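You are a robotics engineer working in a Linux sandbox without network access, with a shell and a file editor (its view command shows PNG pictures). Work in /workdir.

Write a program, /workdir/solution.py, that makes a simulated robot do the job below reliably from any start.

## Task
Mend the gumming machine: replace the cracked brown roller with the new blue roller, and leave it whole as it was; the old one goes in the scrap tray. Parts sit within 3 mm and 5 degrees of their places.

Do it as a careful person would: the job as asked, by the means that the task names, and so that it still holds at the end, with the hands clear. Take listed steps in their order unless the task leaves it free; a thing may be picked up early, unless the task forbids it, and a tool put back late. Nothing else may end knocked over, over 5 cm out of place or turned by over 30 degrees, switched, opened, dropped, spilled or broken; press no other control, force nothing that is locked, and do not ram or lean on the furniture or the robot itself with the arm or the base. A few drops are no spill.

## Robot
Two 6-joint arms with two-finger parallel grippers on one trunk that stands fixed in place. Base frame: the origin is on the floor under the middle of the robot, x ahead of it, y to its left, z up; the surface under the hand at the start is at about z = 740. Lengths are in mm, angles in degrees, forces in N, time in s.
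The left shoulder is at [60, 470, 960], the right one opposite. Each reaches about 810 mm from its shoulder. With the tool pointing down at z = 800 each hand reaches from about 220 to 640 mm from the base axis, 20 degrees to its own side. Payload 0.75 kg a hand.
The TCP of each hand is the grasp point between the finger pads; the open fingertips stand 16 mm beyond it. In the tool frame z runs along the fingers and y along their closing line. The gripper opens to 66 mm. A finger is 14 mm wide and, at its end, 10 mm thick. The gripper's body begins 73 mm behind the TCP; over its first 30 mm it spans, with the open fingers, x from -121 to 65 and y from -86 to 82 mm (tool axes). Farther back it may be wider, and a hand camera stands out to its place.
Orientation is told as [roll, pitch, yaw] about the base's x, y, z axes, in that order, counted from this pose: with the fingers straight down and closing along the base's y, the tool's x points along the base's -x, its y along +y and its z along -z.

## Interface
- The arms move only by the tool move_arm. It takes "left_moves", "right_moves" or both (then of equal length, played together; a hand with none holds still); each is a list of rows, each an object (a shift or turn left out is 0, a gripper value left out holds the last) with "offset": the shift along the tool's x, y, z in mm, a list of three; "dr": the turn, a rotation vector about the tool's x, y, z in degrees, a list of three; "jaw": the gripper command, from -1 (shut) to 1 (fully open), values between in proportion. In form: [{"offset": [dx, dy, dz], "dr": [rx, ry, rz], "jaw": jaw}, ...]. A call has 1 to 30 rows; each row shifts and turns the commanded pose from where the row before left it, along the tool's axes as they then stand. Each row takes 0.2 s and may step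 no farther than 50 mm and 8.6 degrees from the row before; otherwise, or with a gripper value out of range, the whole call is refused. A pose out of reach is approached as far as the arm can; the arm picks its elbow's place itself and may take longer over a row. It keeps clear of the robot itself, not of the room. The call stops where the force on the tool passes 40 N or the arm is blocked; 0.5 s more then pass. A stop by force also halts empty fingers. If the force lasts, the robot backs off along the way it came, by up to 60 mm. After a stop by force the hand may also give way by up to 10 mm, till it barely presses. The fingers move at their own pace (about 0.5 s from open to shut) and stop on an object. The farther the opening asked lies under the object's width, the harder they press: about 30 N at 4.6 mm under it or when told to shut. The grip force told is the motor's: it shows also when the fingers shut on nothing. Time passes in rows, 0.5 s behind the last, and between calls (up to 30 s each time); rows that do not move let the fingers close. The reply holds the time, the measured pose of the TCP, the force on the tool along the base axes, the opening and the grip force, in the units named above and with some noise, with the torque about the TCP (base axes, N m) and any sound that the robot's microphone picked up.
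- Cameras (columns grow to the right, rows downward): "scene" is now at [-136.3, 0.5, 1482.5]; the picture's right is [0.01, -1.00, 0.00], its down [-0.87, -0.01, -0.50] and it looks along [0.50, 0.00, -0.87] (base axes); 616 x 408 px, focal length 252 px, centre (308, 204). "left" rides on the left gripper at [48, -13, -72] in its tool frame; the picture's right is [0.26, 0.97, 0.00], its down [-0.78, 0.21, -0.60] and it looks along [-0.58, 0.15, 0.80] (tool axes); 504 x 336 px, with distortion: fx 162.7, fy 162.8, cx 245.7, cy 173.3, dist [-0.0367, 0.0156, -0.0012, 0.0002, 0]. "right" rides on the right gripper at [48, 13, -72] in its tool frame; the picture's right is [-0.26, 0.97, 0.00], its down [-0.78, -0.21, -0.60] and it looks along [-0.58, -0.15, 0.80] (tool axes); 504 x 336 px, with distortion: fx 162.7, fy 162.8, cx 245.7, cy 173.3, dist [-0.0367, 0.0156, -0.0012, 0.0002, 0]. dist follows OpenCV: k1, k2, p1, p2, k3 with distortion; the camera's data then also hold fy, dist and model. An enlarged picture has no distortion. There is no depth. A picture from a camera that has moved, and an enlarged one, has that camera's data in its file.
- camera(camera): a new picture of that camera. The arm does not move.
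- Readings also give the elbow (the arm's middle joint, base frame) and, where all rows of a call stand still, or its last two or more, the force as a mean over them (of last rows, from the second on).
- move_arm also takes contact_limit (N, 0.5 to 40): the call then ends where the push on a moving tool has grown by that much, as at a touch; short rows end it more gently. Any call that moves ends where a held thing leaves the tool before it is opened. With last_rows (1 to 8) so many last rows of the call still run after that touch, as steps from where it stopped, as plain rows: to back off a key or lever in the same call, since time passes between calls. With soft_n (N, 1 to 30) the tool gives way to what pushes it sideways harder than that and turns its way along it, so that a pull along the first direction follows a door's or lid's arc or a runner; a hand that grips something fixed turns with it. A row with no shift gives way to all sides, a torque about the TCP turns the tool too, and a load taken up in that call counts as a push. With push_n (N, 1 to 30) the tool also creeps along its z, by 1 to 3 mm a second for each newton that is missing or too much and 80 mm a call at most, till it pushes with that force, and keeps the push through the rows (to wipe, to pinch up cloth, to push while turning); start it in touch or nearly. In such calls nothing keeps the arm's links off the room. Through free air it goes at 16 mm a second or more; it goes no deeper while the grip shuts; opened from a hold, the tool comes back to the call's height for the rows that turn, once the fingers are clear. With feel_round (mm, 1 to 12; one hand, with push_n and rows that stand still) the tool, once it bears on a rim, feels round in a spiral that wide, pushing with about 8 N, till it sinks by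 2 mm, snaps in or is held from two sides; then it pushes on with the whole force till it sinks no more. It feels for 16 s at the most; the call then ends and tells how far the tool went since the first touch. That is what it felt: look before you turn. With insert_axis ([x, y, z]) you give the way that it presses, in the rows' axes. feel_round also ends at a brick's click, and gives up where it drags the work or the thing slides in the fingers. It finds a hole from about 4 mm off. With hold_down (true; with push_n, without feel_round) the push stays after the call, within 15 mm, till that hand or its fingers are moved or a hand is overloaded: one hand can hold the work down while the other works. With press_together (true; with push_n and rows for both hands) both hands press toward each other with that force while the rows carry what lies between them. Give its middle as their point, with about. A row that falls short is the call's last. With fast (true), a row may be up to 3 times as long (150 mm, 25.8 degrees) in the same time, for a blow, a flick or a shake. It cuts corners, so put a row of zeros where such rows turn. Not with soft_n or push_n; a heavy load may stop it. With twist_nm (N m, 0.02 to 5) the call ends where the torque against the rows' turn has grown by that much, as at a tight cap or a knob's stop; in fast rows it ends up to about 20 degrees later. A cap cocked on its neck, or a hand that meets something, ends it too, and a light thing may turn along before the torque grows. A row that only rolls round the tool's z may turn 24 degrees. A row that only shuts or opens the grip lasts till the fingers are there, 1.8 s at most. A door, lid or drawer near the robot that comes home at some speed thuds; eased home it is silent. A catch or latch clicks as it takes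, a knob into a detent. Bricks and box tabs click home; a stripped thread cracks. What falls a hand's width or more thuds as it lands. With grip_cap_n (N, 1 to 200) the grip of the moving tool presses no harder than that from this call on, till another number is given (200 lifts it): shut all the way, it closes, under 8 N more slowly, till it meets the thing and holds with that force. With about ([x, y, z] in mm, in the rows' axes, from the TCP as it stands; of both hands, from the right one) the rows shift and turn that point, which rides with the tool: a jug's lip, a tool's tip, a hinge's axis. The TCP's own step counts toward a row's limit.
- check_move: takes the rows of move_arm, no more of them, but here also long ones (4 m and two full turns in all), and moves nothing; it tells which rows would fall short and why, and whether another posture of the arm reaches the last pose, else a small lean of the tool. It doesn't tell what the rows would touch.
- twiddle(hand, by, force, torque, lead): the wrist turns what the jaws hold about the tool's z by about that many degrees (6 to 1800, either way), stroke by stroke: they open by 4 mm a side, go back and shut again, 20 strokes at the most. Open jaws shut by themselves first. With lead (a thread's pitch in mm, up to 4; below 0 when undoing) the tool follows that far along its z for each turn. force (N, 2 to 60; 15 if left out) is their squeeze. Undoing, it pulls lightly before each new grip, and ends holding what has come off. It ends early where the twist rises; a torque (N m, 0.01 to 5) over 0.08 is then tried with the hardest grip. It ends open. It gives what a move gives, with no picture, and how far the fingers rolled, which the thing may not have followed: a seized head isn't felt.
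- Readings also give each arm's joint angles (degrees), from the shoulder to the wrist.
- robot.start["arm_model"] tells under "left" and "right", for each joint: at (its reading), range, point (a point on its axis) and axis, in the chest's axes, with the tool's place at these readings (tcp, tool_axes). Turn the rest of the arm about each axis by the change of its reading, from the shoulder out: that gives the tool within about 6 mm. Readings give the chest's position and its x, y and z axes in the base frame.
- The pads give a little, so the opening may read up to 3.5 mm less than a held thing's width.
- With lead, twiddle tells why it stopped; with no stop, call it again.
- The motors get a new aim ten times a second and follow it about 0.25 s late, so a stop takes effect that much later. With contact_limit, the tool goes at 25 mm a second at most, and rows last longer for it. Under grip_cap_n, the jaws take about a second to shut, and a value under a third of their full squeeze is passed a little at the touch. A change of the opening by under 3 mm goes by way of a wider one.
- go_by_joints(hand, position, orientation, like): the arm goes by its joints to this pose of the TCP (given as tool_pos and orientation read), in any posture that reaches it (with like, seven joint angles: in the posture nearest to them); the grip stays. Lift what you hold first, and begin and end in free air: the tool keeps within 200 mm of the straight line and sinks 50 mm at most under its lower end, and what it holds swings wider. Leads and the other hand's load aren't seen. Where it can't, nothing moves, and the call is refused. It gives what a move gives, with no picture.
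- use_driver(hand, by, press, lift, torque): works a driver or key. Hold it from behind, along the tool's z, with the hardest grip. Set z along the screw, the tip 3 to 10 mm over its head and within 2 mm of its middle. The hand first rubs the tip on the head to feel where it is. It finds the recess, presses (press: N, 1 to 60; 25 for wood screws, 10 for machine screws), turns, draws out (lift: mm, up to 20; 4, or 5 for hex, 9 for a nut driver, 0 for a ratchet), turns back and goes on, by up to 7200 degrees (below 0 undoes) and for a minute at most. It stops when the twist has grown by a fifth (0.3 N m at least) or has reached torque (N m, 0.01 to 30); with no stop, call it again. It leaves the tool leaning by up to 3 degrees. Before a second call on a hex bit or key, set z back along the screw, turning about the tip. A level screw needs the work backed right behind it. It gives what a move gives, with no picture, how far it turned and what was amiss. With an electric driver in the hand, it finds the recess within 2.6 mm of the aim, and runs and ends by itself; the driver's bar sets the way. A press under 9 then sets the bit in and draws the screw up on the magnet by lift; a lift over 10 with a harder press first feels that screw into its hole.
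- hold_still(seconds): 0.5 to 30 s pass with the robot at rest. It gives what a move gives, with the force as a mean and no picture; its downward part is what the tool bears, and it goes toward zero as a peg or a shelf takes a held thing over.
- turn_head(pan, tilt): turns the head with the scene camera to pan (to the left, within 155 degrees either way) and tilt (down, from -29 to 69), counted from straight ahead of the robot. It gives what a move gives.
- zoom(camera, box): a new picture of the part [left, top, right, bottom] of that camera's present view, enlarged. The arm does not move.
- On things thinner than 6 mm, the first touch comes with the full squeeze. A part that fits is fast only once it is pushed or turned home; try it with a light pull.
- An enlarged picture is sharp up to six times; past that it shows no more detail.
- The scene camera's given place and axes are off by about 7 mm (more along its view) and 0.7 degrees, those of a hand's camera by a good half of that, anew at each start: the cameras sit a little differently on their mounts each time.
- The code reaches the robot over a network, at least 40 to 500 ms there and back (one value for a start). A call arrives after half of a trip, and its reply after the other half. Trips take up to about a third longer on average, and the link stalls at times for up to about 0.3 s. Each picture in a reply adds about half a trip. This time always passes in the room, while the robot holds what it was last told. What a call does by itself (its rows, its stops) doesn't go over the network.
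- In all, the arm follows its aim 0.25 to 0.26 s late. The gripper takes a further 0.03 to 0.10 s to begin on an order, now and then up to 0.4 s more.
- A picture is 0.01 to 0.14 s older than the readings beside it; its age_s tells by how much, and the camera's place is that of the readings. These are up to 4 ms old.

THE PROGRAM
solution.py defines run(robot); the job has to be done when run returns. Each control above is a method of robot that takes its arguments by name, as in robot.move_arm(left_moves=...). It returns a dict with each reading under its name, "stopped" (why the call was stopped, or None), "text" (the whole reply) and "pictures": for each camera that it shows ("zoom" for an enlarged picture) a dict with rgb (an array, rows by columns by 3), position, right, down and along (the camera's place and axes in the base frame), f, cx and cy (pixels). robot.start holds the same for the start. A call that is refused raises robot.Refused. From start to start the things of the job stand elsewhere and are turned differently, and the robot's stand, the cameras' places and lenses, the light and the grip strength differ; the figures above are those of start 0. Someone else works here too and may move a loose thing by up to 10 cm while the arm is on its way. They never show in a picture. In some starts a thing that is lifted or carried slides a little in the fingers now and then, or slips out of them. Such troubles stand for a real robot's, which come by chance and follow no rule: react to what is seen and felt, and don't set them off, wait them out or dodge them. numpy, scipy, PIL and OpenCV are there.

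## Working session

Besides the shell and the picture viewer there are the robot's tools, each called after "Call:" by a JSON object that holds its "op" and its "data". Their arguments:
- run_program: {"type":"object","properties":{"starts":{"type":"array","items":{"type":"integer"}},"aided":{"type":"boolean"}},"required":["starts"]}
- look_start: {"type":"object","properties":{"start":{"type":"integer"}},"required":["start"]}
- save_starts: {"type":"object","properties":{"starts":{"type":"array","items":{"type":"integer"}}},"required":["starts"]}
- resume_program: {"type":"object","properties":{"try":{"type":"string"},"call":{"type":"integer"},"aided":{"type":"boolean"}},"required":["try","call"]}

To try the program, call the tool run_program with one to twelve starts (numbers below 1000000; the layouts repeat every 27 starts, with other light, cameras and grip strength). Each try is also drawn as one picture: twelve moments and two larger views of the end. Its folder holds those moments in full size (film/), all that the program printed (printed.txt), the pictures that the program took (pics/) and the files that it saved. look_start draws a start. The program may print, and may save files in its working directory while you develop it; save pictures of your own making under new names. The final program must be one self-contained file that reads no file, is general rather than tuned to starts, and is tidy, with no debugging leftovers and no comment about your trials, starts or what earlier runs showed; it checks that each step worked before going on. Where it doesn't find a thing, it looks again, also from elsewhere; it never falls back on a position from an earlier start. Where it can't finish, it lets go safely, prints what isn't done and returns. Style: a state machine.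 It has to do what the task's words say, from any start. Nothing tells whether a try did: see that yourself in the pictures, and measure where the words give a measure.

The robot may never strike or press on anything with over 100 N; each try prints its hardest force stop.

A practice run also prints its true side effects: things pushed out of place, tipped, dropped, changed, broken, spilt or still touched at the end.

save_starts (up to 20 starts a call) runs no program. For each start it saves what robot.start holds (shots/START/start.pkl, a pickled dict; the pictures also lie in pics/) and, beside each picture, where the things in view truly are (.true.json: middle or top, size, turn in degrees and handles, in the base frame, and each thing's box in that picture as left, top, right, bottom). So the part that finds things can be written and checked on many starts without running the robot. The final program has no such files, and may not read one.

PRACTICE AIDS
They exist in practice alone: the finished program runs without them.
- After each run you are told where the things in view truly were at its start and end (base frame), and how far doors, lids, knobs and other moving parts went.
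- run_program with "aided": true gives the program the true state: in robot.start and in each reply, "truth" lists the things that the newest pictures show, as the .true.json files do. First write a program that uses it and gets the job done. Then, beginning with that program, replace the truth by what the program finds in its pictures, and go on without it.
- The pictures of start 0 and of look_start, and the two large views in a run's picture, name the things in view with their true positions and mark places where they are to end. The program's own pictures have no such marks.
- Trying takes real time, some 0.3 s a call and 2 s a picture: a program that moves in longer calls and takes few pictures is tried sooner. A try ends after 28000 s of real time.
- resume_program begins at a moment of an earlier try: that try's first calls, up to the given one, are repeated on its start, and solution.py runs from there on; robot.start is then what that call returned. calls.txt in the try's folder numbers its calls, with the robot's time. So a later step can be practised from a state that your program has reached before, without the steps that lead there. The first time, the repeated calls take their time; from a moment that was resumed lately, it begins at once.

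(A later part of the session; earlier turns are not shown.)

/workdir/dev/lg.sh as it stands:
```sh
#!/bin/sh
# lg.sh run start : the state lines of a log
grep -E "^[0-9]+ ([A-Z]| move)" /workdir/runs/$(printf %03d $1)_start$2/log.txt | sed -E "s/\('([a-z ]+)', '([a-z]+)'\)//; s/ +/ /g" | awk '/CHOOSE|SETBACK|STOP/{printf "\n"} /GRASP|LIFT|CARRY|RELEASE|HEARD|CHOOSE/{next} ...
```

Call:
{"op": "run_program", "data": {"starts": [0,1,2,3,4,5,6,7], "aided": true}}

```text
start 0: the program ran to its end; ended at 1305 s after 676 calls; force stops 0; side effects: none; picture: runs/018_start0/film.png
truly, at the start (base frame, mm): new blue roller middle [527.0, 152.0, 770.0], turned -99.0 degrees; steel roller middle [552.0, -155.0, 819.0], turned -90.0 degrees; gum pipe middle [552.0, -155.0, 853.0], turned -90.0 degrees; keeper cap middle [552.0, -50.0, 874.0], turned -90.0 degrees; keeper cap middle [552.0, -260.0, 874.0], turned -90.0 degrees; cracked brown roller middle [552.0, -155.0, 786.0], turned -90.0 degrees; scrap top [560.0, -373.0, 744.0], turned -95.0 degrees; roller rest middle [601.0, 141.0, 750.0], turned -99.0 degrees; scrap tray middle [560.0, -373.0, 757.0], turned -95.0 degrees
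truly, at the end (base frame, mm): new blue roller middle [552.0, -155.0, 786.0], turned -90.0 degrees; steel roller middle [552.0, -155.0, 818.0], turned -90.0 degrees; gum pipe middle [552.0, -155.0, 853.0], turned -90.0 degrees; keeper cap middle [434.0, -125.0, 752.0], turned -91.0 degrees; keeper cap middle [504.0, -484.0, 752.0], turned -90.0 degrees; cracked brown roller middle [561.0, -362.0, 762.0], turned 176.0 degrees; scrap top [565.0, -374.0, 744.0], turned -94.0 degrees; test plate middle [477.0, -633.0, 749.0], turned -90.0 degrees
search: not found: left cap
insert: the left cap doesn't go in
choose: no way is free to go on with the left cap
choose: no way is free to go on with the left cap
Not done: the left cap, the right cap
calls 676 cpu 245

start 1: the program ran to its end; ended at 977 s after 563 calls; force stops 0; side effects: none; picture: runs/018_start1/film.png
truly, at the start (base frame, mm): new blue roller middle [370.0, 186.0, 759.0], turned -96.0 degrees; steel roller middle [452.0, 45.0, 819.0], turned -90.0 degrees; gum pipe middle [452.0, 45.0, 853.0], turned -90.0 degrees; keeper cap middle [452.0, 150.0, 874.0], turned -90.0 degrees; keeper cap middle [452.0, -60.0, 874.0], turned -90.0 degrees; cracked brown roller middle [452.0, 45.0, 786.0], turned -90.0 degrees; scrap top [462.0, -211.0, 744.0], turned -102.0 degrees; scrap tray middle [462.0, -211.0, 757.0], turned -102.0 degrees; roller rest middle [468.0, 353.0, 750.0], turned -96.0 degrees; test plate middle [377.0, -433.0, 749.0], turned -90.0 degrees; head clamp bar middle [502.0, -433.0, 746.0], turned -90.0 degrees
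truly, at the end (base frame, mm): new blue roller middle [452.0, 44.0, 786.0], turned -90.0 degrees; steel roller middle [452.0, 44.0, 818.0], turned -90.0 degrees; gum pipe middle [452.0, 44.0, 853.0], turned -90.0 degrees; keeper cap middle [452.0, 150.0, 874.0], turned -90.0 degrees; keeper cap middle [452.0, -60.0, 874.0], turned -90.0 degrees; cracked brown roller middle [461.0, -208.0, 762.0], turned 168.0 degrees; scrap top [464.0, -210.0, 744.0], turned -102.0 degrees; test plate middle [377.0, -433.0, 749.0], turned -90.0 degrees; roller rest middle [466.0, 353.0, 750.0], turned -96.0 degrees; head clamp bar middle [502.0, -433.0, 746.0], turned -90.0 degrees
The machine is whole again with the blue roller in it, and the brown one is in the scrap tray.
calls 563 cpu 201

start 2: the program ran to its end; ended at 679 s after 461 calls; force stops 0; side effects: none; picture: runs/018_start2/film.png
truly, at the start (base frame, mm): new blue roller middle [388.0, 254.0, 770.0], turned -106.0 degrees; steel roller middle [452.0, -55.0, 819.0], turned -90.0 degrees; gum pipe middle [452.0, -55.0, 853.0], turned -90.0 degrees; keeper cap middle [452.0, 50.0, 874.0], turned -90.0 degrees; keeper cap middle [452.0, -160.0, 874.0], turned -90.0 degrees; cracked brown roller middle [452.0, -55.0, 786.0], turned -90.0 degrees; scrap top [426.0, -293.0, 744.0], turned -91.0 degrees; roller rest middle [460.0, 233.0, 750.0], turned -106.0 degrees; scrap tray middle [426.0, -293.0, 757.0], turned -91.0 degrees; leaflet middle [747.0, 54.0, 873.0], turned -86.0 degrees
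truly, at the end (base frame, mm): new blue roller middle [453.0, -55.0, 786.0], turned -90.0 degrees; steel roller middle [452.0, -55.0, 818.0], turned -90.0 degrees; gum pipe middle [452.0, -54.0, 853.0], turned -90.0 degrees; keeper cap middle [452.0, 50.0, 874.0], turned -90.0 degrees; keeper cap middle [452.0, -397.0, 752.0], turned -90.0 degrees; cracked brown roller middle [425.0, -280.0, 762.0], turned 178.0 degrees; scrap top [429.0, -292.0, 744.0], turned -91.0 degrees; test plate middle [377.0, -533.0, 749.0], turned -90.0 degrees; scrap tray middle [429.0, -292.0, 757.0], turned -91.0 degrees; head clamp bar middle [502.0, -533.0, 746.0], turned -90.0 degrees
choose: no way is free to go on with the left cap
choose: no way is free to go on with the left cap
choose: no way is free to go on with the left cap
choose: no way is free to go on with the left cap
Not done: the left cap, the right cap
calls 461 cpu 176

start 3: the program ran to its end; ended at 760 s after 517 calls; force stops 0; side effects: none; picture: runs/018_start3/film.png
truly, at the start (base frame, mm): new blue roller middle [400.0, 179.0, 767.0], turned 27.0 degrees; steel roller middle [452.0, -105.0, 819.0], turned -90.0 degrees; gum pipe middle [452.0, -105.0, 853.0], turned -90.0 degrees; keeper cap middle [452.0, 0.0, 874.0], turned -90.0 degrees; keeper cap middle [452.0, -210.0, 874.0], turned -90.0 degrees; cracked brown roller middle [452.0, -105.0, 786.0], turned -90.0 degrees; scrap top [442.0, -386.0, 744.0], turned -92.0 degrees; scrap tray middle [442.0, -386.0, 757.0], turned -92.0 degrees; roller rest middle [463.0, 178.0, 750.0], turned -79.0 degrees; leaflet middle [750.0, -160.0, 873.0], turned -98.0 degrees
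truly, at the end (base frame, mm): new blue roller middle [452.0, -104.0, 786.0], turned 90.0 degrees; steel roller middle [451.0, -104.0, 818.0], turned -90.0 degrees; gum pipe middle [452.0, -105.0, 853.0], turned -90.0 degrees; keeper cap middle [452.0, 0.0, 874.0], turned -91.0 degrees; keeper cap middle [452.0, -210.0, 874.0], turned -90.0 degrees; cracked brown roller middle [440.0, -374.0, 762.0], turned 178.0 degrees; scrap top [442.0, -386.0, 744.0], turned -92.0 degrees; test plate middle [377.0, -583.0, 749.0], turned -90.0 degrees; scrap tray middle [442.0, -386.0, 757.0], turned -92.0 degrees; head clamp bar middle [502.0, -583.0, 746.0], turned -90.0 degrees
The machine is whole again with the blue roller in it, and the brown one is in the scrap tray.
calls 517 cpu 186

start 4: the program ran to its end; ended at 1311 s after 900 calls; force stops 0; side effects: none; picture: runs/018_start4/film.png
truly, at the start (base frame, mm): new blue roller middle [360.0, 60.0, 758.0], turned 78.0 degrees; steel roller middle [452.0, -55.0, 819.0], turned -90.0 degrees; gum pipe middle [452.0, -55.0, 853.0], turned -90.0 degrees; keeper cap middle [452.0, 50.0, 874.0], turned -90.0 degrees; keeper cap middle [452.0, -160.0, 874.0], turned -90.0 degrees; cracked brown roller middle [452.0, -55.0, 786.0], turned -90.0 degrees; scrap top [552.0, -324.0, 744.0], turned -89.0 degrees; roller rest middle [423.0, 267.0, 750.0], turned -75.0 degrees; scrap tray middle [552.0, -324.0, 757.0], turned -89.0 degrees; leaflet middle [741.0, 43.0, 873.0], turned -80.0 degrees
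truly, at the end (base frame, mm): new blue roller middle [452.0, -54.0, 786.0], turned -90.0 degrees; steel roller middle [452.0, -55.0, 818.0], turned -90.0 degrees; gum pipe middle [452.0, -56.0, 853.0], turned -90.0 degrees; keeper cap middle [452.0, 50.0, 874.0], turned -90.0 degrees; keeper cap middle [452.0, -160.0, 874.0], turned -90.0 degrees; cracked brown roller middle [550.0, -322.0, 762.0], turned -179.0 degrees; scrap top [554.0, -323.0, 744.0], turned -89.0 degrees; test plate middle [377.0, -533.0, 749.0], turned -90.0 degrees; roller rest middle [424.0, 267.0, 750.0], turned -75.0 degrees; head clamp bar middle [502.0, -533.0, 746.0], turned -90.0 degrees
lift: the steel roller doesn't come free
insert: the left cap doesn't go in
The machine is whole again with the blue roller in it, and the brown one is in the scrap tray.
calls 900 cpu 234

start 5: the program ran to its end; ended at 929 s after 625 calls; force stops 0; side effects: none; picture: runs/018_start5/film.png
truly, at the start (base frame, mm): new blue roller middle [327.0, 170.0, 766.0], turned 96.0 degrees; steel roller middle [452.0, -55.0, 819.0], turned -90.0 degrees; gum pipe middle [452.0, -55.0, 853.0], turned -90.0 degrees; keeper cap middle [452.0, 50.0, 874.0], turned -90.0 degrees; keeper cap middle [452.0, -160.0, 874.0], turned -90.0 degrees; cracked brown roller middle [452.0, -55.0, 786.0], turned -90.0 degrees; scrap top [506.0, -305.0, 744.0], turned -89.0 degrees; roller rest middle [399.0, 278.0, 750.0], turned -91.0 degrees; leaflet middle [688.0, 50.0, 873.0], turned -81.0 degrees; scrap tray middle [506.0, -305.0, 757.0], turned -89.0 degrees
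truly, at the end (base frame, mm): new blue roller middle [452.0, -55.0, 786.0], turned 90.0 degrees; steel roller middle [452.0, -54.0, 818.0], turned -90.0 degrees; gum pipe middle [452.0, -56.0, 853.0], turned -90.0 degrees; keeper cap middle [452.0, 50.0, 874.0], turned -90.0 degrees; keeper cap middle [452.0, -160.0, 874.0], turned -90.0 degrees; cracked brown roller middle [504.0, -294.0, 762.0], turned -180.0 degrees; scrap top [507.0, -305.0, 744.0], turned -89.0 degrees; test plate middle [377.0, -533.0, 749.0], turned -90.0 degrees; roller rest middle [398.0, 278.0, 750.0], turned -91.0 degrees; head clamp bar middle [502.0, -533.0, 746.0], turned -90.0 degrees; scrap tray middle [507.0, -305.0, 757.0], turned -89.0 degrees
reach: the right cap isn't where it was
reach: the right cap isn't where it was
reach: the right cap isn't where it was
reach: the right cap isn't where it was
Not done: the right cap
calls 625 cpu 245

start 6: the program ran to its end; ended at 747 s after 533 calls; force stops 0; side effects: none; picture: runs/018_start6/film.png
truly, at the start (base frame, mm): new blue roller middle [363.0, 107.0, 758.0], turned -107.0 degrees; steel roller middle [452.0, -5.0, 819.0], turned -90.0 degrees; gum pipe middle [452.0, -5.0, 853.0], turned -90.0 degrees; keeper cap middle [452.0, 100.0, 874.0], turned -90.0 degrees; keeper cap middle [452.0, -110.0, 874.0], turned -90.0 degrees; cracked brown roller middle [452.0, -5.0, 786.0], turned -90.0 degrees; scrap top [446.0, -234.0, 744.0], turned -96.0 degrees; scrap tray middle [446.0, -234.0, 757.0], turned -96.0 degrees; roller rest middle [423.0, 299.0, 750.0], turned -83.0 degrees
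truly, at the end (base frame, mm): new blue roller middle [452.0, -5.0, 786.0], turned 90.0 degrees; steel roller middle [452.0, -6.0, 818.0], turned -90.0 degrees; gum pipe middle [452.0, -4.0, 853.0], turned -90.0 degrees; keeper cap middle [452.0, 100.0, 874.0], turned -90.0 degrees; keeper cap middle [452.0, -110.0, 874.0], turned -90.0 degrees; cracked brown roller middle [444.0, -232.0, 762.0], turned 174.0 degrees; scrap top [447.0, -233.0, 744.0], turned -96.0 degrees; test plate middle [377.0, -483.0, 749.0], turned -90.0 degrees; roller rest middle [419.0, 299.0, 750.0], turned -83.0 degrees; head clamp bar middle [502.0, -483.0, 746.0], turned -90.0 degrees; tail clamp bar middle [557.0, -505.0, 747.0], turned -90.0 degrees; scrap tray middle [447.0, -233.0, 757.0], turned -96.0 degrees
The machine is whole again with the blue roller in it, and the brown one is in the scrap tray.
calls 533 cpu 172

start 7: the program ran to its end; ended at 828 s after 531 calls; force stops 0; side effects: none; picture: runs/018_start7/film.png
truly, at the start (base frame, mm): new blue roller middle [328.0, 79.0, 758.0], turned -72.0 degrees; steel roller middle [452.0, -55.0, 819.0], turned -90.0 degrees; gum pipe middle [452.0, -55.0, 853.0], turned -90.0 degrees; keeper cap middle [452.0, 50.0, 874.0], turned -90.0 degrees; keeper cap middle [452.0, -160.0, 874.0], turned -90.0 degrees; cracked brown roller middle [452.0, -55.0, 786.0], turned -90.0 degrees; scrap top [475.0, -286.0, 744.0], turned -83.0 degrees; roller rest middle [465.0, 181.0, 750.0], turned -97.0 degrees; scrap tray middle [475.0, -286.0, 757.0], turned -83.0 degrees; leaflet middle [731.0, 33.0, 873.0], turned -89.0 degrees
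truly, at the end (base frame, mm): new blue roller middle [452.0, -56.0, 786.0], turned -90.0 degrees; steel roller middle [452.0, -54.0, 818.0], turned -90.0 degrees; gum pipe middle [452.0, -55.0, 853.0], turned -90.0 degrees; keeper cap middle [452.0, 50.0, 874.0], turned -90.0 degrees; keeper cap middle [452.0, -160.0, 874.0], turned -90.0 degrees; cracked brown roller middle [473.0, -275.0, 762.0], turned -173.0 degrees; scrap top [476.0, -286.0, 744.0], turned -83.0 degrees; test plate middle [377.0, -533.0, 749.0], turned -90.0 degrees; head clamp bar middle [502.0, -533.0, 746.0], turned -90.0 degrees; scrap tray middle [476.0, -286.0, 757.0], turned -83.0 degrees
The machine is whole again with the blue roller in it, and the brown one is in the scrap tray.
calls 531 cpu 188
```

```bash
cd /workdir/dev; for s in 0 2; do echo == $s; ./lg.sh 18 $s | cut -c1-260; done
```

```text
== 0
0 PREPARE | 6 CALIBRATE | 14 SURVEY | 
18 move left cap right cost 8.8 take [ 0. 101.6 150.9 90. 0. 44. ] put [-141.7 -287.9 28.9 60. 20.3 37. ] 18.2s| 18 REACH | 41 LAY | 50 SURVEY | 56 SEARCH | 
88 SETBACK not found: left cap| 88 RECOVER | 92 SURVEY | 96 SEARCH | 
114 move right cap right cost 2.0 take [ 0. -103.1 150.7 90. -0. 8. ] put [ -50. -328.1 28.7 90. -0. 8. ] 14.8s| 114 REACH | 136 LAY | 146 SURVEY | 
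148 move pipe right cost 8.6 take [ 0. -10.1 123.2 90. -0. 8. ] put [-170. -70.1 19.2 90. -0. 8. ] 2.1s| 148 REACH | 174 LAY | 185 SURVEY | 
187 move steel roller right cost 11.9 take [-0. 1.9 84.7 90. -0. 8. ] put [-109.7 1.8 20.7 80. 1.4 7.9] 2.3s| 187 REACH | 217 LAY | 232 SURVEY | 
234 move brown roller right cost 2.1 take [-0. 1.9 51.7 90. -0. 8. ] put [ 11.8 -219. 27.7 -3.8 8. -0.5] 0.1s| 234 REACH | 274 LAY | 287 SURVEY | 
290 move blue roller left cost 11.5 take [ -28.4 305.1 40.8 -100.6 -3.3 -18. ] put [-130.1 194.3 24.3 -100. -2.7 -15.8] 12.8s| 290 REACH | 316 LAY | 329 SURVEY | 
332 move blue roller right cost 3.9 take [-120.7 209.1 24.6 79.8 4. 22.6] put [ 0. 11.6 52.6 90. 0. 23. ] 0.2s| 332 REACH | 339 SURVEY | 
341 move blue roller right cost 4.1 take [-121. 209.6 25.1 79.5 4. 22.2] put [ 0. 11.6 52.6 90. 0. 23. ] 0.2s| 341 REACH | 365 ALIGN | 374 INSERT | 407 SURVEY | 
410 move steel roller right cost 2.9 take [-109.4 1.5 20.7 81.7 1.1 7.9] put [-0. 1.9 84.7 90. -0. 8. ] 0.1s| 410 REACH | 
414 move steel roller right cost 3.6 take [-99.3 0.9 19.5 81.8 1. 6.9] put [-0. 1.9 84.7 90. -0. 8. ] 0.1s| 414 REACH | 435 ALIGN | 444 INSERT | 474 SURVEY | 
477 move pipe right cost 2.9 take [-167.6 -69.8 19.2 90.3 -0. 8. ] put [ 0. -10.1 123.2 90. -0. 8. ] 0.1s| 477 REACH | 499 ALIGN | 504 INSERT | 524 SURVEY | 
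527 move left cap right cost 2.7 take [-150. -313.8 28.9 77.7 8.5 42.8] put [ 0. 101.6 150.9 90. 0. 44. ] 0.1s| 527 REACH | 547 ALIGN | 556 INSERT | 564 ALIGN | 572 INSERT | 581 ALIGN | 590 INSERT | 598 ALIGN | 604 INSERT | 613 ALIGN | 619 INSERT | 
624 SETBACK the left cap doesn't go in| 624 RECOVER | 634 SURVEY | 
636 move left cap right cost 3.5 take [-118.7 -280.8 195.5 60.8 22.2 42.9] put [-119.9 25.2 28.8 90. 0.2 49.6] 0.3s| 640 LAY | 650 SURVEY | 657 SEARCH | 

672 SETBACK no way is free to go on with the left cap| 672 RECOVER | 674 SURVEY | 

676 SETBACK no way is free to go on with the left cap| 676 GIVE_UP | 
== 2
0 PREPARE | 6 CALIBRATE | 14 SURVEY | 
18 move left cap left cost 1.9 take [ 0. 103.1 150.7 -89.8 -0. -8. ] put [-120. 148.1 28.7 -90. -0. -8. ] 8.4s| 18 REACH | 39 LAY | 50 SURVEY | 
52 move right cap right cost 2.1 take [ -0. -103.1 150.7 90.2 0. 8. ] put [ 0. -343.1 28.7 90. 0. 8. ] 7.9s| 52 REACH | 73 LAY | 82 SURVEY | 
84 move pipe right cost 3.0 take [ -0. -10.1 123.2 90.2 0. 8. ] put [-120. -25.1 19.2 90. 0. 8. ] 8.2s| 84 REACH | 110 LAY | 121 SURVEY | 
123 move steel roller left cost 13.9 take [ -2.6 -0.7 84.8 -89.8 23. -16. ] put [ 7.5 286.2 31.8 -106.4 -4.5 -15.3] 5.4s| 123 REACH | 156 LAY | 170 SURVEY | 
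172 move brown roller right cost 2.3 take [-0. 1.9 51.7 90.2 0. 8. ] put [ -23.8 -239.4 27.7 -1.1 8. -0.2] 0.2s| 172 REACH | 216 LAY | 228 SURVEY | 
231 move blue roller left cost 5.3 take [ -71.7 285.1 32.8 -105.9 -7.8 -28. ] put [ -0.3 -23.6 47.6 -89.8 10.4 -30. ] 0.1s| 231 REACH | 252 ALIGN | 256 INSERT | 289 SURVEY | 
292 move steel roller left cost 8.2 take [ 2.3 265.8 31.9 -106.1 -9.7 -35.3] put [ -0. -22.6 85.4 -89.8 -0. -37. ] 0.2s| 292 REACH | 313 ALIGN | 330 INSERT | 358 SURVEY | 
361 move pipe right cost 2.8 take [-117.4 -22.1 19.2 90.5 -0. 8. ] put [ -0. -10.1 123.2 90.2 0. 8. ] 0.1s| 361 REACH | 382 ALIGN | 390 INSERT | 407 SURVEY | 
410 move left cap left cost 1.5 take [-117.9 148.1 29.3 -90.3 -0.1 -16. ] put [ 0. 104.3 151.3 -89.8 -0. -16. ] 0.1s| 410 REACH | 431 ALIGN | 436 INSERT | 445 SURVEY | 

449 SETBACK no way is free to go on with the left cap| 449 RECOVER | 451 SURVEY | 

453 SETBACK no way is free to go on with the left cap| 453 RECOVER | 455 SURVEY | 

457 SETBACK no way is free to go on with the left cap| 457 RECOVER | 459 SURVEY | 

461 SETBACK no way is free to go on with the left cap| 461 GIVE_UP | 
```

View /workdir/runs/018_start0/film.png

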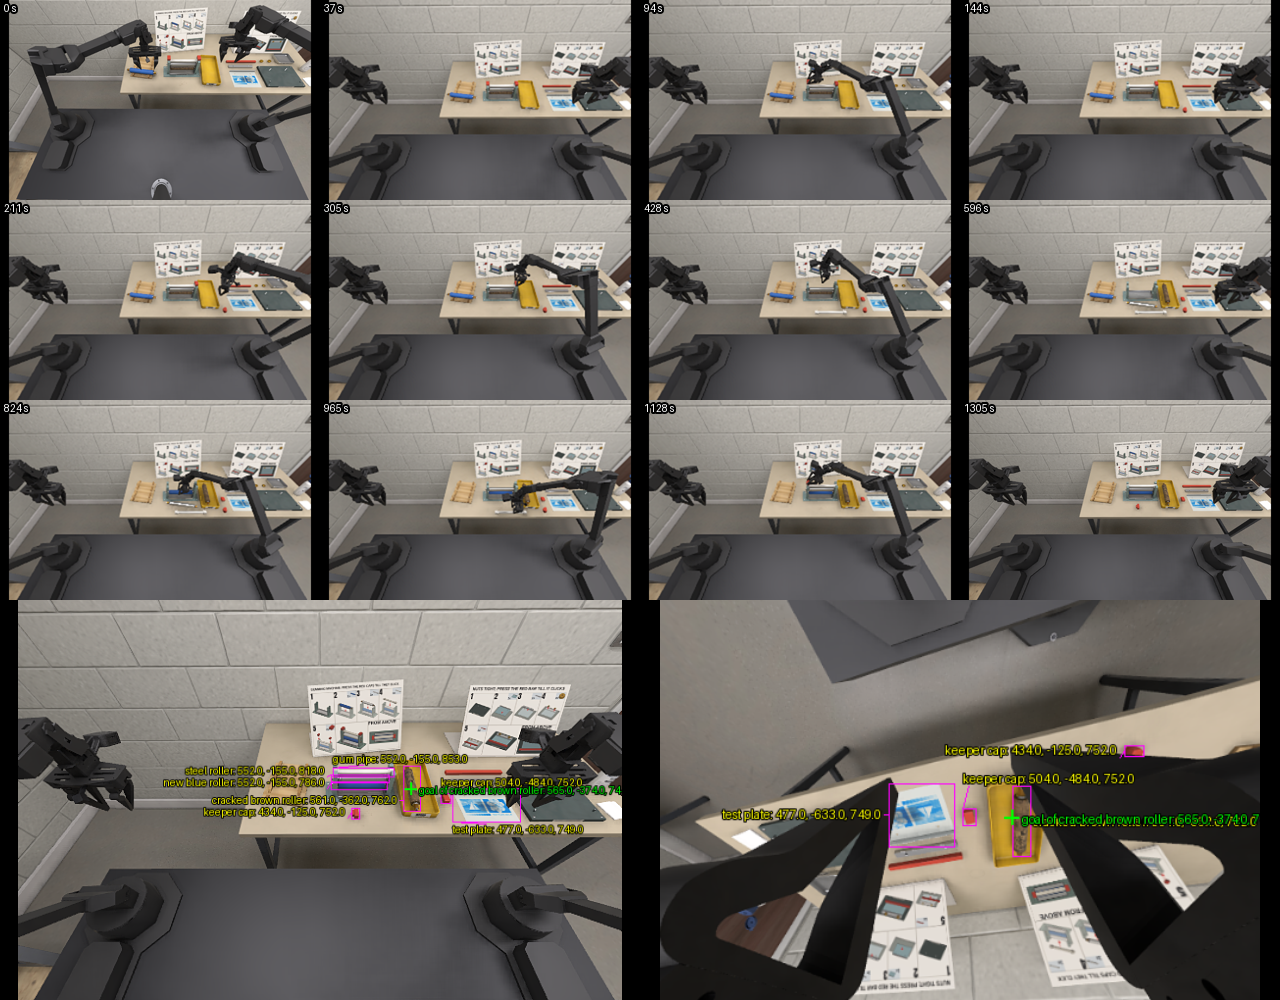

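```bash
cd /workdir/dev; cat fs.py; awk '$1>=38 && $1<=57' ../runs/018_start0/log.txt | cut -c1-190; echo ...; awk '$1>=545 && $1<=573' ../runs/018_start0/log.txt | cut -c1-190
```

```text
import sys,glob,cv2,numpy as np
from util import tile
run,start,cols,scale=int(sys.argv[1]),sys.argv[2],int(sys.argv[3]),float(sys.argv[4])
d=f'/workdir/runs/{run:03d}_start{start}'; ims=[]
for a in sys.argv[5:]:
    if a[0]=='p': fs=glob.glob(f'{d}/pics/{int(a[1:]):03d}_*.png')
    elif '-' in a: fs=[f'{d}/fit{i:03d}.jpg' for i in range(int(a.split('-')[0]),int(a.split('-')[1])+1)]
    else: fs=[f'{d}/fit{int(a):03d}.jpg']
    for f in fs:
        im=cv2.imread(f)
        if im is None: continue
        im=cv2.resize(im[...,::-1],(int(504*scale),int(334*scale)),interpolation=cv2.INTER_AREA if scale<1 else cv2.INTER_CUBIC)
        cv2.putText(im,f.split('/')[-1][:6],(4,im.shape[0]-5),0,.45,(0,255,255),1); ims.append(im)
tile(ims,cols)
40   fit [11] left cap sc 0.66 lef0.79/44 mac0.67/65 bro0.10/5 ste0.27/5 pip0.61/8 rig0.73/16 x [-0.2 -0.5 -0.1 -0.1 -0.1 -0.3  0.   0.3  0.5  1.1  0.   0. ] err[-2.7 -1.9  0.4 -0.4] 1.2s
41   fit [12] tray sc 0.63 tra0.65/53 x [0.4 0.3 0. ] err[-2.  -0.2  0.5] 0.1s
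41   fit [13] rest sc 0.73 res0.75/103 x [-0.2  0.3  0. ]  0.2s
41   fit [14] blue roller sc 0.59 blu0.69/10 x [ 0.5 -0.   0.2] err[-3.8 -1.5  4.5 -1.5] 0.1s
41 LAY ('left cap', 'right')
43     nudge [-130.5 -280.6   38.4] miss [ 8.8  4.2 16.   1.4 -2.5 -0.1] F [-7.8  2.3 28. ] lift 0.1 op 36.9
44     nudge [-130.2 -281.    38.5] miss [ 9.2  3.8 16.1  1.3 -2.4 -0.2] F [-7.2  2.3 28.6] lift 0.1 op 36.9
45     nudge [-129.9 -281.4   38. ] miss [ 9.6  3.4 15.6  1.4 -2.2 -0.1] F [-6.7  3.2 32.6] lift 0.1 op 36.9
46     creep [-135.  -286.1   38.9] miss [ 5.1 -1.   4.1 -0.5 -0.4  0.7] F [1.2 3.  4.7] lift 0.1 op 36.9
47     creep [-135.7 -286.7   38.8] miss [ 4.2 -1.5  2.9 -0.7 -0.7 -0.3] F [6.  0.2 7.6] lift -1.4 op 36.9
47 RELEASE ('left cap', 'right')
50 SURVEY 
52   fit [15] tray sc 0.62 tra0.64/53 x [-0.1 -2.2  0.7]  0.4s
52   fit [16] rest sc 0.73 res0.74/103 x [-0.2  0.3  0. ]  0.6s
52   fit [17] blue roller sc 0.58 blu0.69/10 x [ 0.5 -0.   0.2] err[-3.8 -1.5  4.5 -1.5] 0.5s
52   fit [18] left cap sc 0.00 lef0.00/11 x [0. 0. 0.] err[13.3 24.3  0.   0.8] 0.3s
52   fit [19] left cap sc 0.00 lef0.00/11 x [0. 0. 0.] err[13.3 24.3  0.   0.8] 0.3s
53   fit [20] left cap sc 0.00 lef0.00/24 x [0. 0. 0.] err[13.3 24.3  0.   0.8] 0.3s
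53   fit [21] left cap sc 0.00 lef0.00/24 x [0. 0. 0.] err[13.3 24.3  0.   0.8] 0.2s
53   fit [22] left cap sc 0.12 lef0.13/25 x [  2.2 -22.8  -2.3] err[ 3.7  3.5  0.  -1.5] 0.3s
53   fit [23] left cap sc 0.00 lef0.00/24 x [0. 0. 0.] err[13.3 24.3  0.   0.8] 0.3s
54   fit [24] left cap sc 0.21 lef0.22/34 x [  3.1  -0.6 -10.7] err[  3.8  -4.1   0.  -24.7] 0.3s
54   fit [25] left cap sc 0.22 lef0.24/33 x [  3.1  -0.6 -10.2] err[  3.8  -4.1   0.  -24.1] 0.2s
55   fit [26] left cap sc 0.00 lef0.00/5 x [0. 0. 0.] err[ 158.9  -45.2 -122.    45. ] 0.2s
55   fit [27] left cap sc 0.00 lef0.00/5 x [0. 0. 0.] err[ 158.9  -45.2 -122.    45. ] 0.2s
56   fit [28] left cap sc 0.00 lef0.00/9 x [0. 0. 0.] err[ 117.   -69.2 -122.    60. ] 0.1s
56   fit [29] left cap sc 0.00  x [ 24.   -1.3 -18.7] err[ 130.1  -49.1 -122.    41.4] 0.2s
56   pose brown roller [ 0.  0. 46.] -0.0 err[0. 0. 0. 0.]
56   pose steel roller [ 0.  0. 79.] -0.0 err[0. 0. 0. 0.]
56   pose pipe [  0.   0. 113.] -0.0 err[0. 0. 0. 0.]
56   pose right cap [   0. -105.  134.] -0.0 err[0. 0. 0. 0.]
56   pose tray [   8.6 -218.9    0. ] 86.2 
56   pose rest [ 49.6 294.6   0. ] -8.8 
56   pose blue roller [-28.8 305.5  34.5] -10.6 err[-3.8 -1.5  4.5 -1.5]
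56 SEARCH ('left cap', 'right')
...
547   fit [247, 248] left cap sc 0.75 lef0.78/53 mac0.74/412 ste0.56/49 pip0.77/140 res0.80/148 blu0.81/50 x [ 0.2  0.1  0.5 -0.1  0.2 -0.5 -0.1  0.8 -0.4 -4.8  0.1 -0.1] err[ -0.6  -0.6  -0
547 ALIGN ('left cap', 'right')
549     nudge [  1.3 102.5 141.9] miss [ 1.4 -2.5 -3.2  0.1  0.4 -0.2] F [9.9 4.2 2.2] lift 0.1 op 36.9
550     nudge [ -0.1 103.7 143.8] miss [ 0.1 -1.3 -1.4  0.2  0.5  0.4] F [-9.  -4.5  0.1] lift 0.1 op 36.9
551     nudge [  0.2 104.2 144.8] miss [ 0.3 -0.9 -0.4  0.5  0.3  0.6] F [1.8 1.  1. ] lift 0.1 op 36.9
552     nudge [  0.1 104.2 144.6] miss [ 0.2 -0.9 -0.6  0.5  0.3  0.6] F [-0.7 -0.3 -0.8] lift 0.1 op 36.9
553     nudge [ -0.2 104.2 144.6] miss [-0.1 -0.9 -0.6  0.5  0.3  0.6] F [-5.  -1.8  0.8] lift 0.1 op 36.9
554     nudge [ -1.  105.1 145.5] miss [-0.8 -0.1  0.2  0.8  0.6  0.6] F [-6.5 -3.2  0.9] lift 0.1 op 36.9
556   fit [249, 250] left cap sc 0.71 lef0.53/66 mac0.74/389 ste0.57/49 pip0.69/141 res0.77/97 blu0.81/50 x [ 0.3  0.3 -0.3  0.3  0.1 -0.   0.   0.1 -0.1 -1.1  0.   0. ] err[-0.6 -0.2 -1.2 -
556 INSERT ('left cap', 'right')
557     creep [ -0.2 106.  141.6] miss [ 0.   0.9 -0.5  0.5  0.8  0.1] F [8.2 4.2 5. ] lift 0.1 op 36.9
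558     creep [  0.4 106.3 141.6] miss [0.5 1.1 2.8 0.8 0.4 0. ] F [5.2 2.7 5.3] lift 0.4 op 36.9
559     creep [  0.7 106.2 141.5] miss [ 0.7  0.9  2.8  1.   0.3 -0.1] F [5.1 4.2 5.7] lift -0.7 op 36.9
560     creep [  0.9 106.  141.5] miss [ 0.9  0.8  2.8  1.   0.2 -0.2] F [5.9 1.9 6.9] lift -1.7 op 36.9
561     creep [ -0.7 105.9 146.9] miss [-1.5  0.  -0.6  0.3  0.5  0.6] F [-9.4 -5.   0.6] lift 0.1 op 36.9
562     creep [ -0.2 106.9 148.2] miss [0.5 0.9 0.  0.8 0.5 0.4] F [-1.  -0.5  1. ] lift 0.0 op 36.9
564   fit [251, 252] left cap sc 0.67 lef0.52/66 mac0.71/400 ste0.54/49 pip0.58/139 res0.72/107 blu0.81/50 x [ 0.2 -0.1 -0.2  0.3  0.  -0.1 -0.  -0.1  0.1  0.2  0.   0. ] err[-0.1 -0.1 -0.9 
564 ALIGN ('left cap', 'right')
565     nudge [  2.1 104.4 144.7] miss [ 2.2 -0.6 -0.3  0.   0.1 -0. ] F [ 0.7 -0.4  0.7] lift 0.1 op 36.9
566     nudge [  0.4 104.5 144.7] miss [ 0.6 -0.5 -0.4  0.   0.4  0.3] F [-0.8 -1.   1. ] lift 0.1 op 36.9
567     nudge [  0.3 104.5 144.6] miss [ 0.5 -0.5 -0.5  0.   0.4  0.3] F [-2.5 -0.3  0.5] lift 0.1 op 36.9
568     nudge [  0.3 104.5 144.5] miss [ 0.5 -0.5 -0.6  0.   0.4  0.3] F [-0.9 -0.7  0.1] lift 0.1 op 36.9
569     nudge [ -0.4 105.4 145.5] miss [-0.2  0.3  0.4  0.3  0.3  0.8] F [-6.5 -2.8 -0.3] lift 0.1 op 36.9
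570     nudge [  0.4 105.5 145.4] miss [0.5 0.4 0.3 0.3 0.2 0.6] F [3.6 1.6 0. ] lift 0.1 op 36.9
572   fit [253, 254] left cap sc 0.71 lef0.53/66 mac0.74/393 ste0.57/49 pip0.70/140 res0.76/98 blu0.80/50 x [ 0.1 -0.  -0.3  0.1  0.2 -0.1 -0.  -0.3  0.1  0.4 -0.  -0. ] err[-0.5 -0.7 -0.7 -
572 INSERT ('left cap', 'right')
573     creep [  1.3 104.7 142.3] miss [ 1.3 -0.3  0.  -0.2  0.1 -0.2] F [1.7 0.4 1.5] lift 0.1 op 36.9
```

```bash
cd /workdir/dev; awk '$1>=434 && $1<=449' ../runs/018_start2/log.txt | cut -c1-190; echo; ./lg.sh 18 5 | cut -c1-200 | tail -12; grep -n "isn't where" -B7 ../runs/018_start5/log.txt | cut -c1-190 | head -24
```

```text
434     nudge [ -0.1 105.5 144.4] miss [-0.2  0.5 -0.6 -0.1 -0.2 -0. ] F [ 5.7 -5.3 -0.9] lift 0.1 op 36.8
436   fit [155, 156] left cap sc 0.70 lef0.44/30 mac0.68/489 ste0.69/68 pip0.71/169 res0.91/56 blu0.79/61 x [ 0.2 -1.6  0.1  0.1  0.  -0.1 -0.1  0.1  0.1 -0.1 -0.  -0. ] err[ 0.3 -1.9 -0.6  
436   fit [157, 158] left cap sc 0.70 lef0.41/31 mac0.68/488 ste0.70/68 pip0.71/175 res0.91/56 blu0.79/60 x [ 0.1 -1.   0.1  0.1  0.  -0.1  0.   2.   0.4  0.   0.  -0.1] err[ 0.4 -0.1 -0.2 -
436   fit [159, 160] left cap sc 0.68 lef0.47/30 mac0.67/494 ste0.61/69 pip0.69/174 res0.91/56 blu0.76/63 x [ 0.2  0.  -0.1 -0.1  0.  -0.1 -0.   0.1  0.1 -0.2 -0.   0. ] err[ 0.3  0.2 -0.7  
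436   fit [161, 162] left cap sc 0.70 lef0.47/31 mac0.68/487 ste0.70/67 pip0.72/175 res0.91/56 blu0.80/60 x [ 0.1 -0.7  0.1  0.1  0.  -0.   0.2  2.7  2.2  1.8 -0.2 -0. ] err[0.6 0.5 1.5 0. ]
436 INSERT ('left cap', 'left')
437     creep [ -1.9 104.8 143.4] miss [-1.8 -0.2 -0.1  0.2  0.5  0. ] F [ 7.4 -8.2  1.7] lift 0.1 op 36.8
438     creep [ -0.7 105.1 142.1] miss [-0.7  0.1  1.7 -0.  -0.1  0.2] F [ 8.7 -7.   0.4] lift 0.2 op 36.8
439     creep [  0.5 106.1 139. ] miss [ 0.5  1.1  0.  -0.1 -0.4  0.5] F [ 7.7 -8.3  0.4] lift -0.3 op 36.8
440     creep [  0.4 106.3 136.8] miss [-0.1  0.8  0.8 -0.3 -0.4  0.3] F [-3.3  2.5  1.2] lift 0.1 op 36.8
441     creep [  0.6 106.2 136.6] miss [ 0.2  0.7  2.8 -0.4 -0.4  0.3] F [-1.8  1.8  4.2] lift -0.1 op 36.8
442 HEARD snap
442     creep [  1.2 106.3 135.4] miss [ 0.6  0.9  1.8 -0.6 -0.4  0.3] F [ 2.6 -0.6 10.2] lift -1.1 op 36.8
442 RELEASE ('left cap', 'left')
445 SURVEY 
447   fit [163] left cap sc 0.23 lef0.25/25 x [ 0.  -0.4 -0. ] err[ 0.   0.9 -0.   0. ] 0.1s
447   fit [164] left cap sc 0.46 lef0.49/29 x [ 0.  -1.3 -0.4  0.3 -0.1  0.2] err[ 0.   0.  -0.4  0.2] 0.4s
448   fit [165] tray sc 0.83 tra0.85/64 x [0. 0. 0.] err[ 0.3 -1.7 -0.2] 0.6s
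448   fit [166] rest sc 0.67 res0.68/159 x [-0.  0.  0.]  0.9s
449   fit [167] left cap sc 0.46 lef0.55/10 x [-0.6  0.6 21.1] err[ 123.6   11.7 -122.    -1.5] 0.4s
449   fit [168] right cap sc 0.68 rig0.78/13 x [-0.  0. -0.] err[-0.3 -1.1  0.  -0.5] 0.4s
449   pose brown roller [ -27.8 -225.8   22. ] -91.7 err[-0.8 -0.8  0.   0.2]
449   pose steel roller [ 0.  0. 79.] -179.8 err[0. 0. 1. 0.]
449   pose pipe [  0.    0.1 113. ] 0.2 err[ 0.  -0.9  0.   0. ]
449   pose right cap [  -0.3 -343.1   12. ] -0.3 err[-0.3 -1.1  0.  -0.5]
449   pose tray [ -22.7 -238.7    0. ] -91.0 err[ 0.3 -1.7 -0.2]
449   pose rest [  8.2 286.7   0. ] -16.4 
449   pose blue roller [ 0.  0. 46.] -179.8 err[-1.  0.  0.  0.]
449   pose left cap [123.6 116.7  12. ] -1.4 err[ 123.6   11.7 -122.    -1.5]
449 CHOOSE 
449 SETBACK no way is free to go on with the left cap
449 RECOVER 

309 move steel roller left cost 8.8 take [ 22.3 330. 31.8 -90.3 -0.2 -16. ] put [ -2.6 -0.7 84.8 -89.6 23. -16. ] 0.1s| 309 REACH | 329 ALIGN | 346 INSERT | 370 SURVEY | 
373 move pipe right cost 1.7 take [-117.9 -30.6 19.2 90.1 0. 8. ] put [ 0. 1.9 123.2 90.4 -0. 8. ] 0.1s| 373 REACH | 392 ALIGN | 401 INSERT | 420 SURVEY | 
423 move left cap left cost 0.8 take [ -31.2 194.5 29.3 -119.9 -8. -13.8] put [ 0. 104.3 151.3 -89.6 -0. -16. ] 0.1s| 423 REACH | 445 ALIGN | 486 INSERT | 494 SURVEY | 
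497 move right cap right cost 0.5 take [-131. -193.7 28.7 150.4 -6.9 4. ] put [ 0. -103.1 150.7 90.4 -0. 8. ] 0.1s| 497 REACH | 519 ALIGN | 528 INSERT | 556 ALIGN | 571 INSERT | 577 SURVEY | 
581 move right cap right cost 1.4 take [ 109.3 -141. 29.6 90.4 -0. 30. ] put [ 0. -106.4 151.6 90.4 -0. 30. ] 0.1s| 581 REACH | 
587 SETBACK the right cap isn't where it was| 587 RECOVER | 591 SURVEY | 
594 move right cap right cost 1.4 take [ 109.3 -140.8 29.6 90.4 -0. 30. ] put [ 0. -106.4 151.6 90.4 -0. 30. ] 0.1s| 594 REACH | 
600 SETBACK the right cap isn't where it was| 600 RECOVER | 604 SURVEY | 
607 move right cap right cost 1.4 take [ 109.2 -140.7 29.6 90.4 -0. 30. ] put [ 0. -106.4 151.6 90.4 -0. 30. ] 0.1s| 607 REACH | 
611 SETBACK the right cap isn't where it was| 611 RECOVER | 615 SURVEY | 
618 move right cap right cost 1.1 take [ 109.1 -139.7 29.6 90.3 0. 23. ] put [ 0. -105.4 151.6 90.4 0. 23. ] 0.1s| 618 REACH | 
624 SETBACK the right cap isn't where it was| 624 GIVE_UP | 
704-583   fit [208] machine sc 0.25 mac0.26/139 ste0.01/6 pip0.18/51 lef0.26/5 res0.44/25 blu0.11/3 x [ 0.2 -0.1 -0.1  0.4 -0.3  0.1]  1.0s
705-585     nudge [ 105.8 -137.3   95.7] miss [-3.5  3.9 -3.9 -0.2  0.9  0.9] F [ 5.8  2.6 -3. ] lift 0.0 op 57.9
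706-586     nudge [ 104.6 -137.7   95.8] miss [-4.7  3.6 -3.8 -0.3  1.1  1.1] F [-1.   0.1 -3.1] lift 0.0 op 57.9
707-587   fit [209] right cap sc 0.36 rig0.00/24 mac0.43/120 ste0.37/20 pip0.18/12 lef0.34/16 res0.53/21 blu0.30/22 x [ 1.8 -0.7  1.1  0.4 -0.  -0.4  0.   0.   0.   0. ] err[ 109.3  -34.6 -1
708-587   fit [210] right cap sc 0.35 rig0.00/24 mac0.43/120 ste0.38/19 pip0.10/12 lef0.33/16 res0.53/21 blu0.29/22 x [ 1.  -0.4  0.7  0.3 -0.1 -0.2  0.   0.   0.   0. ] err[ 109.3  -34.6 -1
709-587   fit [211] right cap sc 0.36 rig0.00/24 mac0.43/120 ste0.37/20 pip0.17/12 lef0.34/16 res0.54/21 blu0.33/22 x [ 1.8 -0.7  1.1  0.4 -0.  -0.4  0.   0.   0.   0. ] err[ 109.3  -34.6 -1
710-587   fit [212] right cap sc 0.35 rig0.00/24 mac0.43/121 ste0.40/21 pip0.10/12 lef0.35/16 res0.53/21 blu0.29/22 x [ 0.6 -0.3  0.4  0.2 -0.  -0.1  0.   0.   0.   0. ] err[ 109.3  -34.6 -1
711:587 SETBACK the right cap isn't where it was
--
731-596   fit [219] machine sc 0.38 mac0.39/140 ste0.06/9 pip0.33/54 lef0.60/11 res0.45/25 blu0.50/8 x [-0.5  0.5  0.4 -0.1 -0.5  0.4]  1.1s
732-598     nudge [ 105.9 -139.3   98.2] miss [-3.4  1.7 -1.4  0.2  1.   0.8] F [-7.5 -1.4 -0.1] lift 0.0 op 57.9
733-599     nudge [ 108.6 -140.9   97.2] miss [-0.7 -0.  -2.4 -0.4  0.6 -0. ] F [ 2.5  0.9 -2. ] lift 0.0 op 57.9
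734-600   fit [220] right cap sc 0.35 rig0.00/25 mac0.43/119 ste0.35/19 pip0.15/13 lef0.35/16 res0.52/21 blu0.35/20 x [ 0.5 -0.5  0.1  0.3 -0.  -0.1  0.   0.   0.   0. ] err[ 109.3  -34.4 -1
735-600   fit [221] right cap sc 0.35 rig0.00/25 mac0.43/119 ste0.34/19 pip0.13/13 lef0.36/16 res0.51/21 blu0.35/20 x [ 0.4 -0.4  0.1  0.3 -0.  -0.1  0.   0.   0.   0. ] err[ 109.3  -34.4 -1
736-600   fit [222] right cap sc 0.35 rig0.00/25 mac0.43/119 ste0.35/19 pip0.15/13 lef0.35/16 res0.52/21 blu0.35/20 x [ 0.5 -0.5  0.1  0.3 -0.  -0.1  0.   0.   0.   0. ] err[ 109.3  -34.4 -1
737-600   fit [223] right cap sc 0.35 rig0.00/25 mac0.43/119 ste0.34/19 pip0.12/13 lef0.38/16 res0.52/21 blu0.35/20 x [ 0.2 -0.2  0.   0.2 -0.  -0.1  0.   0.   0.   0. ] err[ 109.3  -34.4 -1
738:600 SETBACK the right cap isn't where it was
--
756-609   fit [228] machine sc 0.36 mac0.36/139 ste0.04/7 pip0.31/53 lef0.59/10 res0.45/26 blu0.51/6 x [-0.5  0.2  0.6  0.  -0.5  0.3]  1.1s
757-609   fit [229] machine sc 0.34 mac0.34/139 ste0.04/7 pip0.29/54 lef0.60/10 res0.44/26 blu0.51/6 x [-0.4  0.1  0.4  0.  -0.2  0.2]  1.1s
758-609   fit [230] machine sc 0.36 mac0.35/138 ste0.03/8 pip0.30/53 lef0.66/10 res0.45/26 blu0.51/6 x [-0.5  0.2  0.4  0.1 -0.5  0.2]  1.1s
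759-611   fit [231] right cap sc 0.35 rig0.00/21 mac0.42/121 ste0.35/17 pip0.10/13 lef0.41/12 res0.51/21 blu0.34/23 x [ 0.3 -0.4  0.3  0.3  0.  -0.2  0.   0.   0.   0. ] err[ 109.2  -34.3 -1
760-611   fit [232] right cap sc 0.35 rig0.00/21 mac0.43/121 ste0.35/17 pip0.09/13 lef0.41/12 res0.52/21 blu0.31/23 x [ 0.3 -0.4  0.3  0.2  0.1 -0.1  0.   0.   0.   0. ] err[ 109.2  -34.3 -1
761-611   fit [233] right cap sc 0.35 rig0.00/21 mac0.42/121 ste0.34/17 pip0.10/13 lef0.41/12 res0.52/21 blu0.34/23 x [ 0.3 -0.4  0.3  0.3  0.  -0.2  0.   0.   0.   0. ] err[ 109.2  -34.3 -1
```

```bash
cd /workdir/dev; python fs.py 18 2 3 0.9 155-156 163-164; cp ../pics/sheet.png ../pics/s1.png; awk '$1>=526 && $1<=581' ../runs/018_start5/log.txt | grep -v pose | cut -c1-170 | awk 'NR<=200' | grep -v nudge
```

```text
528   fit [192, 193] right cap sc 0.68 rig0.59/39 mac0.67/426 ste0.82/70 pip0.67/160 lef0.54/42 res0.52/31 blu0.79/67 x [ 0.3  0.5  0.2  0.  -0.2  0.3  0.  -0.5  0.4 -0.5
528 INSERT ('right cap', 'right')
529     creep [  -0.  -104.5  140.8] miss [-0.1  0.5  0.  -0.  -0.6  0. ] F [6.3 4.6 0.5] lift 0.1 op 36.8
530     creep [   0.  -104.6  138.9] miss [-0.1  0.4  0.4 -0.  -0.6 -0.1] F [-1.4 -0.9  2. ] lift 0.2 op 36.8
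531     creep [   0.7 -104.2  139. ] miss [ 0.7  0.4  3.1  0.  -0.7 -0.2] F [-1.2 -1.1  5. ] lift 0.1 op 36.8
532     creep [   1.  -104.1  138. ] miss [ 0.4  0.4  2.   0.1 -0.8 -0.3] F [4.5 3.  9.4] lift -1.0 op 36.8
533     creep [   1. -104.  138.] miss [ 0.3  0.5  3.   0.2 -0.7 -0.6] F [ 0.2 -1.8 10.6] lift -1.7 op 36.8
534     creep [   1.  -103.6  137.9] miss [ 0.3  0.8  2.9  0.3 -0.8 -0.2] F [ 2.4  1.5 12.8] lift -2.8 op 36.8
535     creep [   1.  -103.5  137.9] miss [ 0.3  0.8  3.   0.4 -0.9 -0.3] F [-0.6 -1.5 12.4] lift -3.8 op 36.8
536     creep [   0.9 -103.4  137.3] miss [ 0.3  0.9  2.4  0.5 -1.  -0.3] F [ 2.7  1.1 15.1] lift -4.9 op 36.8
537     creep [   0.8 -103.3  136.7] miss [ 0.2  1.   2.5  0.7 -1.1 -0.3] F [-0.9 -1.  15.2] lift -5.7 op 36.8
538     creep [   1.1 -103.   136.1] miss [ 0.5  1.3  2.4  0.8 -1.2 -0.5] F [ 3.6  2.  17.4] lift -6.6 op 36.8
539     creep [   1.  -103.1  136.1] miss [ 0.4  1.2  3.   0.8 -1.3 -0.3] F [ 3.4  3.4 19. ] lift -7.4 op 36.8
540     creep [   0.9 -103.2  136. ] miss [ 0.3  1.1  2.9  0.7 -1.2 -0.5] F [ 2.4  0.6 17.5] lift -8.5 op 36.8
541     creep [   0.8 -103.3  135.9] miss [ 0.2  1.   2.9  0.7 -1.2 -0.5] F [ 2.4  2.4 20.5] lift -9.6 op 36.8
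542     creep [   0.7 -103.4  135.6] miss [ 0.2  0.9  2.7  0.8 -1.3 -0.9] F [ 1.1 -0.1 20.6] lift -10.6 op 36.8
543     creep [   0.6 -103.4  135.7] miss [-0.   0.9  3.   0.8 -1.4 -0.6] F [ 0.3  0.4 23.5] lift -11.6 op 36.8
544     creep [   0.6 -103.6  135.7] miss [ 0.2  0.7  3.   0.8 -1.4 -0.5] F [ 2.1  2.2 26.5] lift -12.6 op 37.3
545     creep [   0.5 -103.6  135.5] miss [ 0.2  0.7  2.9  0.9 -1.4 -0.5] F [ 5.4  2.9 28.1] lift -13.7 op 37.3
546     creep [   0.5 -103.6  135.6] miss [ 0.1  0.8  3.   0.5 -0.8 -0.2] F [-4.2 -1.3 21.7] lift -14.8 op 36.9
547     creep [   0.6 -103.5  135.4] miss [ 0.2  0.9  2.8  0.5 -0.8 -0.2] F [ 5.2  3.4 27.7] lift -15.8 op 36.9
548     creep [   0.6 -103.5  135.4] miss [ 0.1  0.9  3.   0.5 -0.8 -0.2] F [ 4.3  3.4 29.4] lift -16.8 op 36.9
549     creep [   0.7 -103.4  135.2] miss [ 0.2  0.9  2.9  0.5 -0.9 -0.3] F [ 2.5  0.8 32.5] lift -17.9 op 36.9
550     creep [   0.6 -103.4  135.3] miss [-0.   0.9  3.   0.5 -0.9 -0.3] F [ 4.4  2.1 32.8] lift -19.0 op 36.9
551     creep [   0.6 -103.4  135.3] miss [ 0.1  0.9  3.   0.5 -1.  -0.4] F [ 4.7  2.9 34.2] lift -20.0 op 36.9
552     creep [   0.5 -103.5  135.2] miss [ 0.1  0.8  3.   0.6 -1.  -0.5] F [ 3.9  2.2 33.4] lift -21.1 op 36.9
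553     creep [   0.3 -106.3  140. ] miss [-0.  -2.6 -1.3 -0.2 -0.2 -0.6] F [-4.2 -3.8 -1.8] lift 0.1 op 36.9
554     creep [   1.3 -106.1  152.7] miss [ 0.7  0.   6.6  0.4 -1.2 -0.3] F [ 3.2  2.4 -2. ] lift 0.4 op 36.9
556   fit [194, 195] right cap sc 0.65 rig0.63/39 mac0.62/445 ste0.81/69 pip0.66/162 lef0.55/41 res0.56/25 blu0.79/65 x [ 0.2 -0.3 -0.2 -0.  -0.1  0.3  0.1  0.3  1.3 -1.9
556 ALIGN ('right cap', 'right')
565   fit [196, 197] right cap sc 0.65 rig0.64/39 mac0.65/437 ste0.82/69 pip0.56/159 lef0.57/41 res0.51/26 blu0.81/65 x [ 0.3  0.5  0.2 -0.1  0.   0.2  0.1 -0.5  0.4 -0.6
571   fit [198, 199] right cap sc 0.66 rig0.60/39 mac0.67/426 ste0.83/69 pip0.55/157 lef0.55/41 res0.54/28 blu0.80/66 x [-0.   0.2  0.1 -0.1 -0.   0.2  0.1 -0.4  0.3 -0.3
571 INSERT ('right cap', 'right')
572     creep [   1.4 -106.4  139.2] miss [ 1.4 -1.3 -2.1 -0.3  0.1 -0.3] F [-0.4 -0.8  4.5] lift 0.1 op 36.9
573     creep [   1.4 -106.3  138.8] miss [ 0.9 -0.8  2.6  0.   0.2  0. ] F [-4.9 -3.5  8.2] lift 0.1 op 36.9
574 HEARD snap
574     creep [   1.4 -107.1  137.8] miss [ 0.9 -1.5  2.  -0.1  0.4  0.2] F [-6.7 -4.4  8.8] lift -0.8 op 36.9
574 RELEASE ('right cap', 'right')
577 SURVEY 
579   fit [200] right cap sc 0.24 rig0.26/33 x [ 0.  -0.1  0.1] err[ 0.  -2.1  0.1  0. ] 0.1s
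579   fit [201] right cap sc 0.53 rig0.57/32 x [ 0.1  2.  -0.1 -0.4  0.4 -0.3] err[ 0.1 -0.1 -0.1 -0.3] 0.2s
580   fit [202] tray sc 0.75 tra0.78/61 x [ 0. -0.  0.] err[ 0.2 -1.2 -0.3] 0.3s
580   fit [203] rest sc 0.75 res0.76/152 x [ 0. -0.  0.] err[ -0.5  -0.4 -10.    0.3] 0.4s
581   fit [204] right cap sc 0.70 rig0.84/10 x [-2.3 -3.8  0.4] err[ 109.3  -34.6 -122.     0. ] 0.2s
581 CHOOSE 
581  move right cap right cost 1.4 take [ 109.3 -141.    29.6   90.4   -0.    30. ] put [   0.  -106.4  151.6   90.4   -0.    30. ] 0.1s
581 REACH ('right cap', 'right')
```

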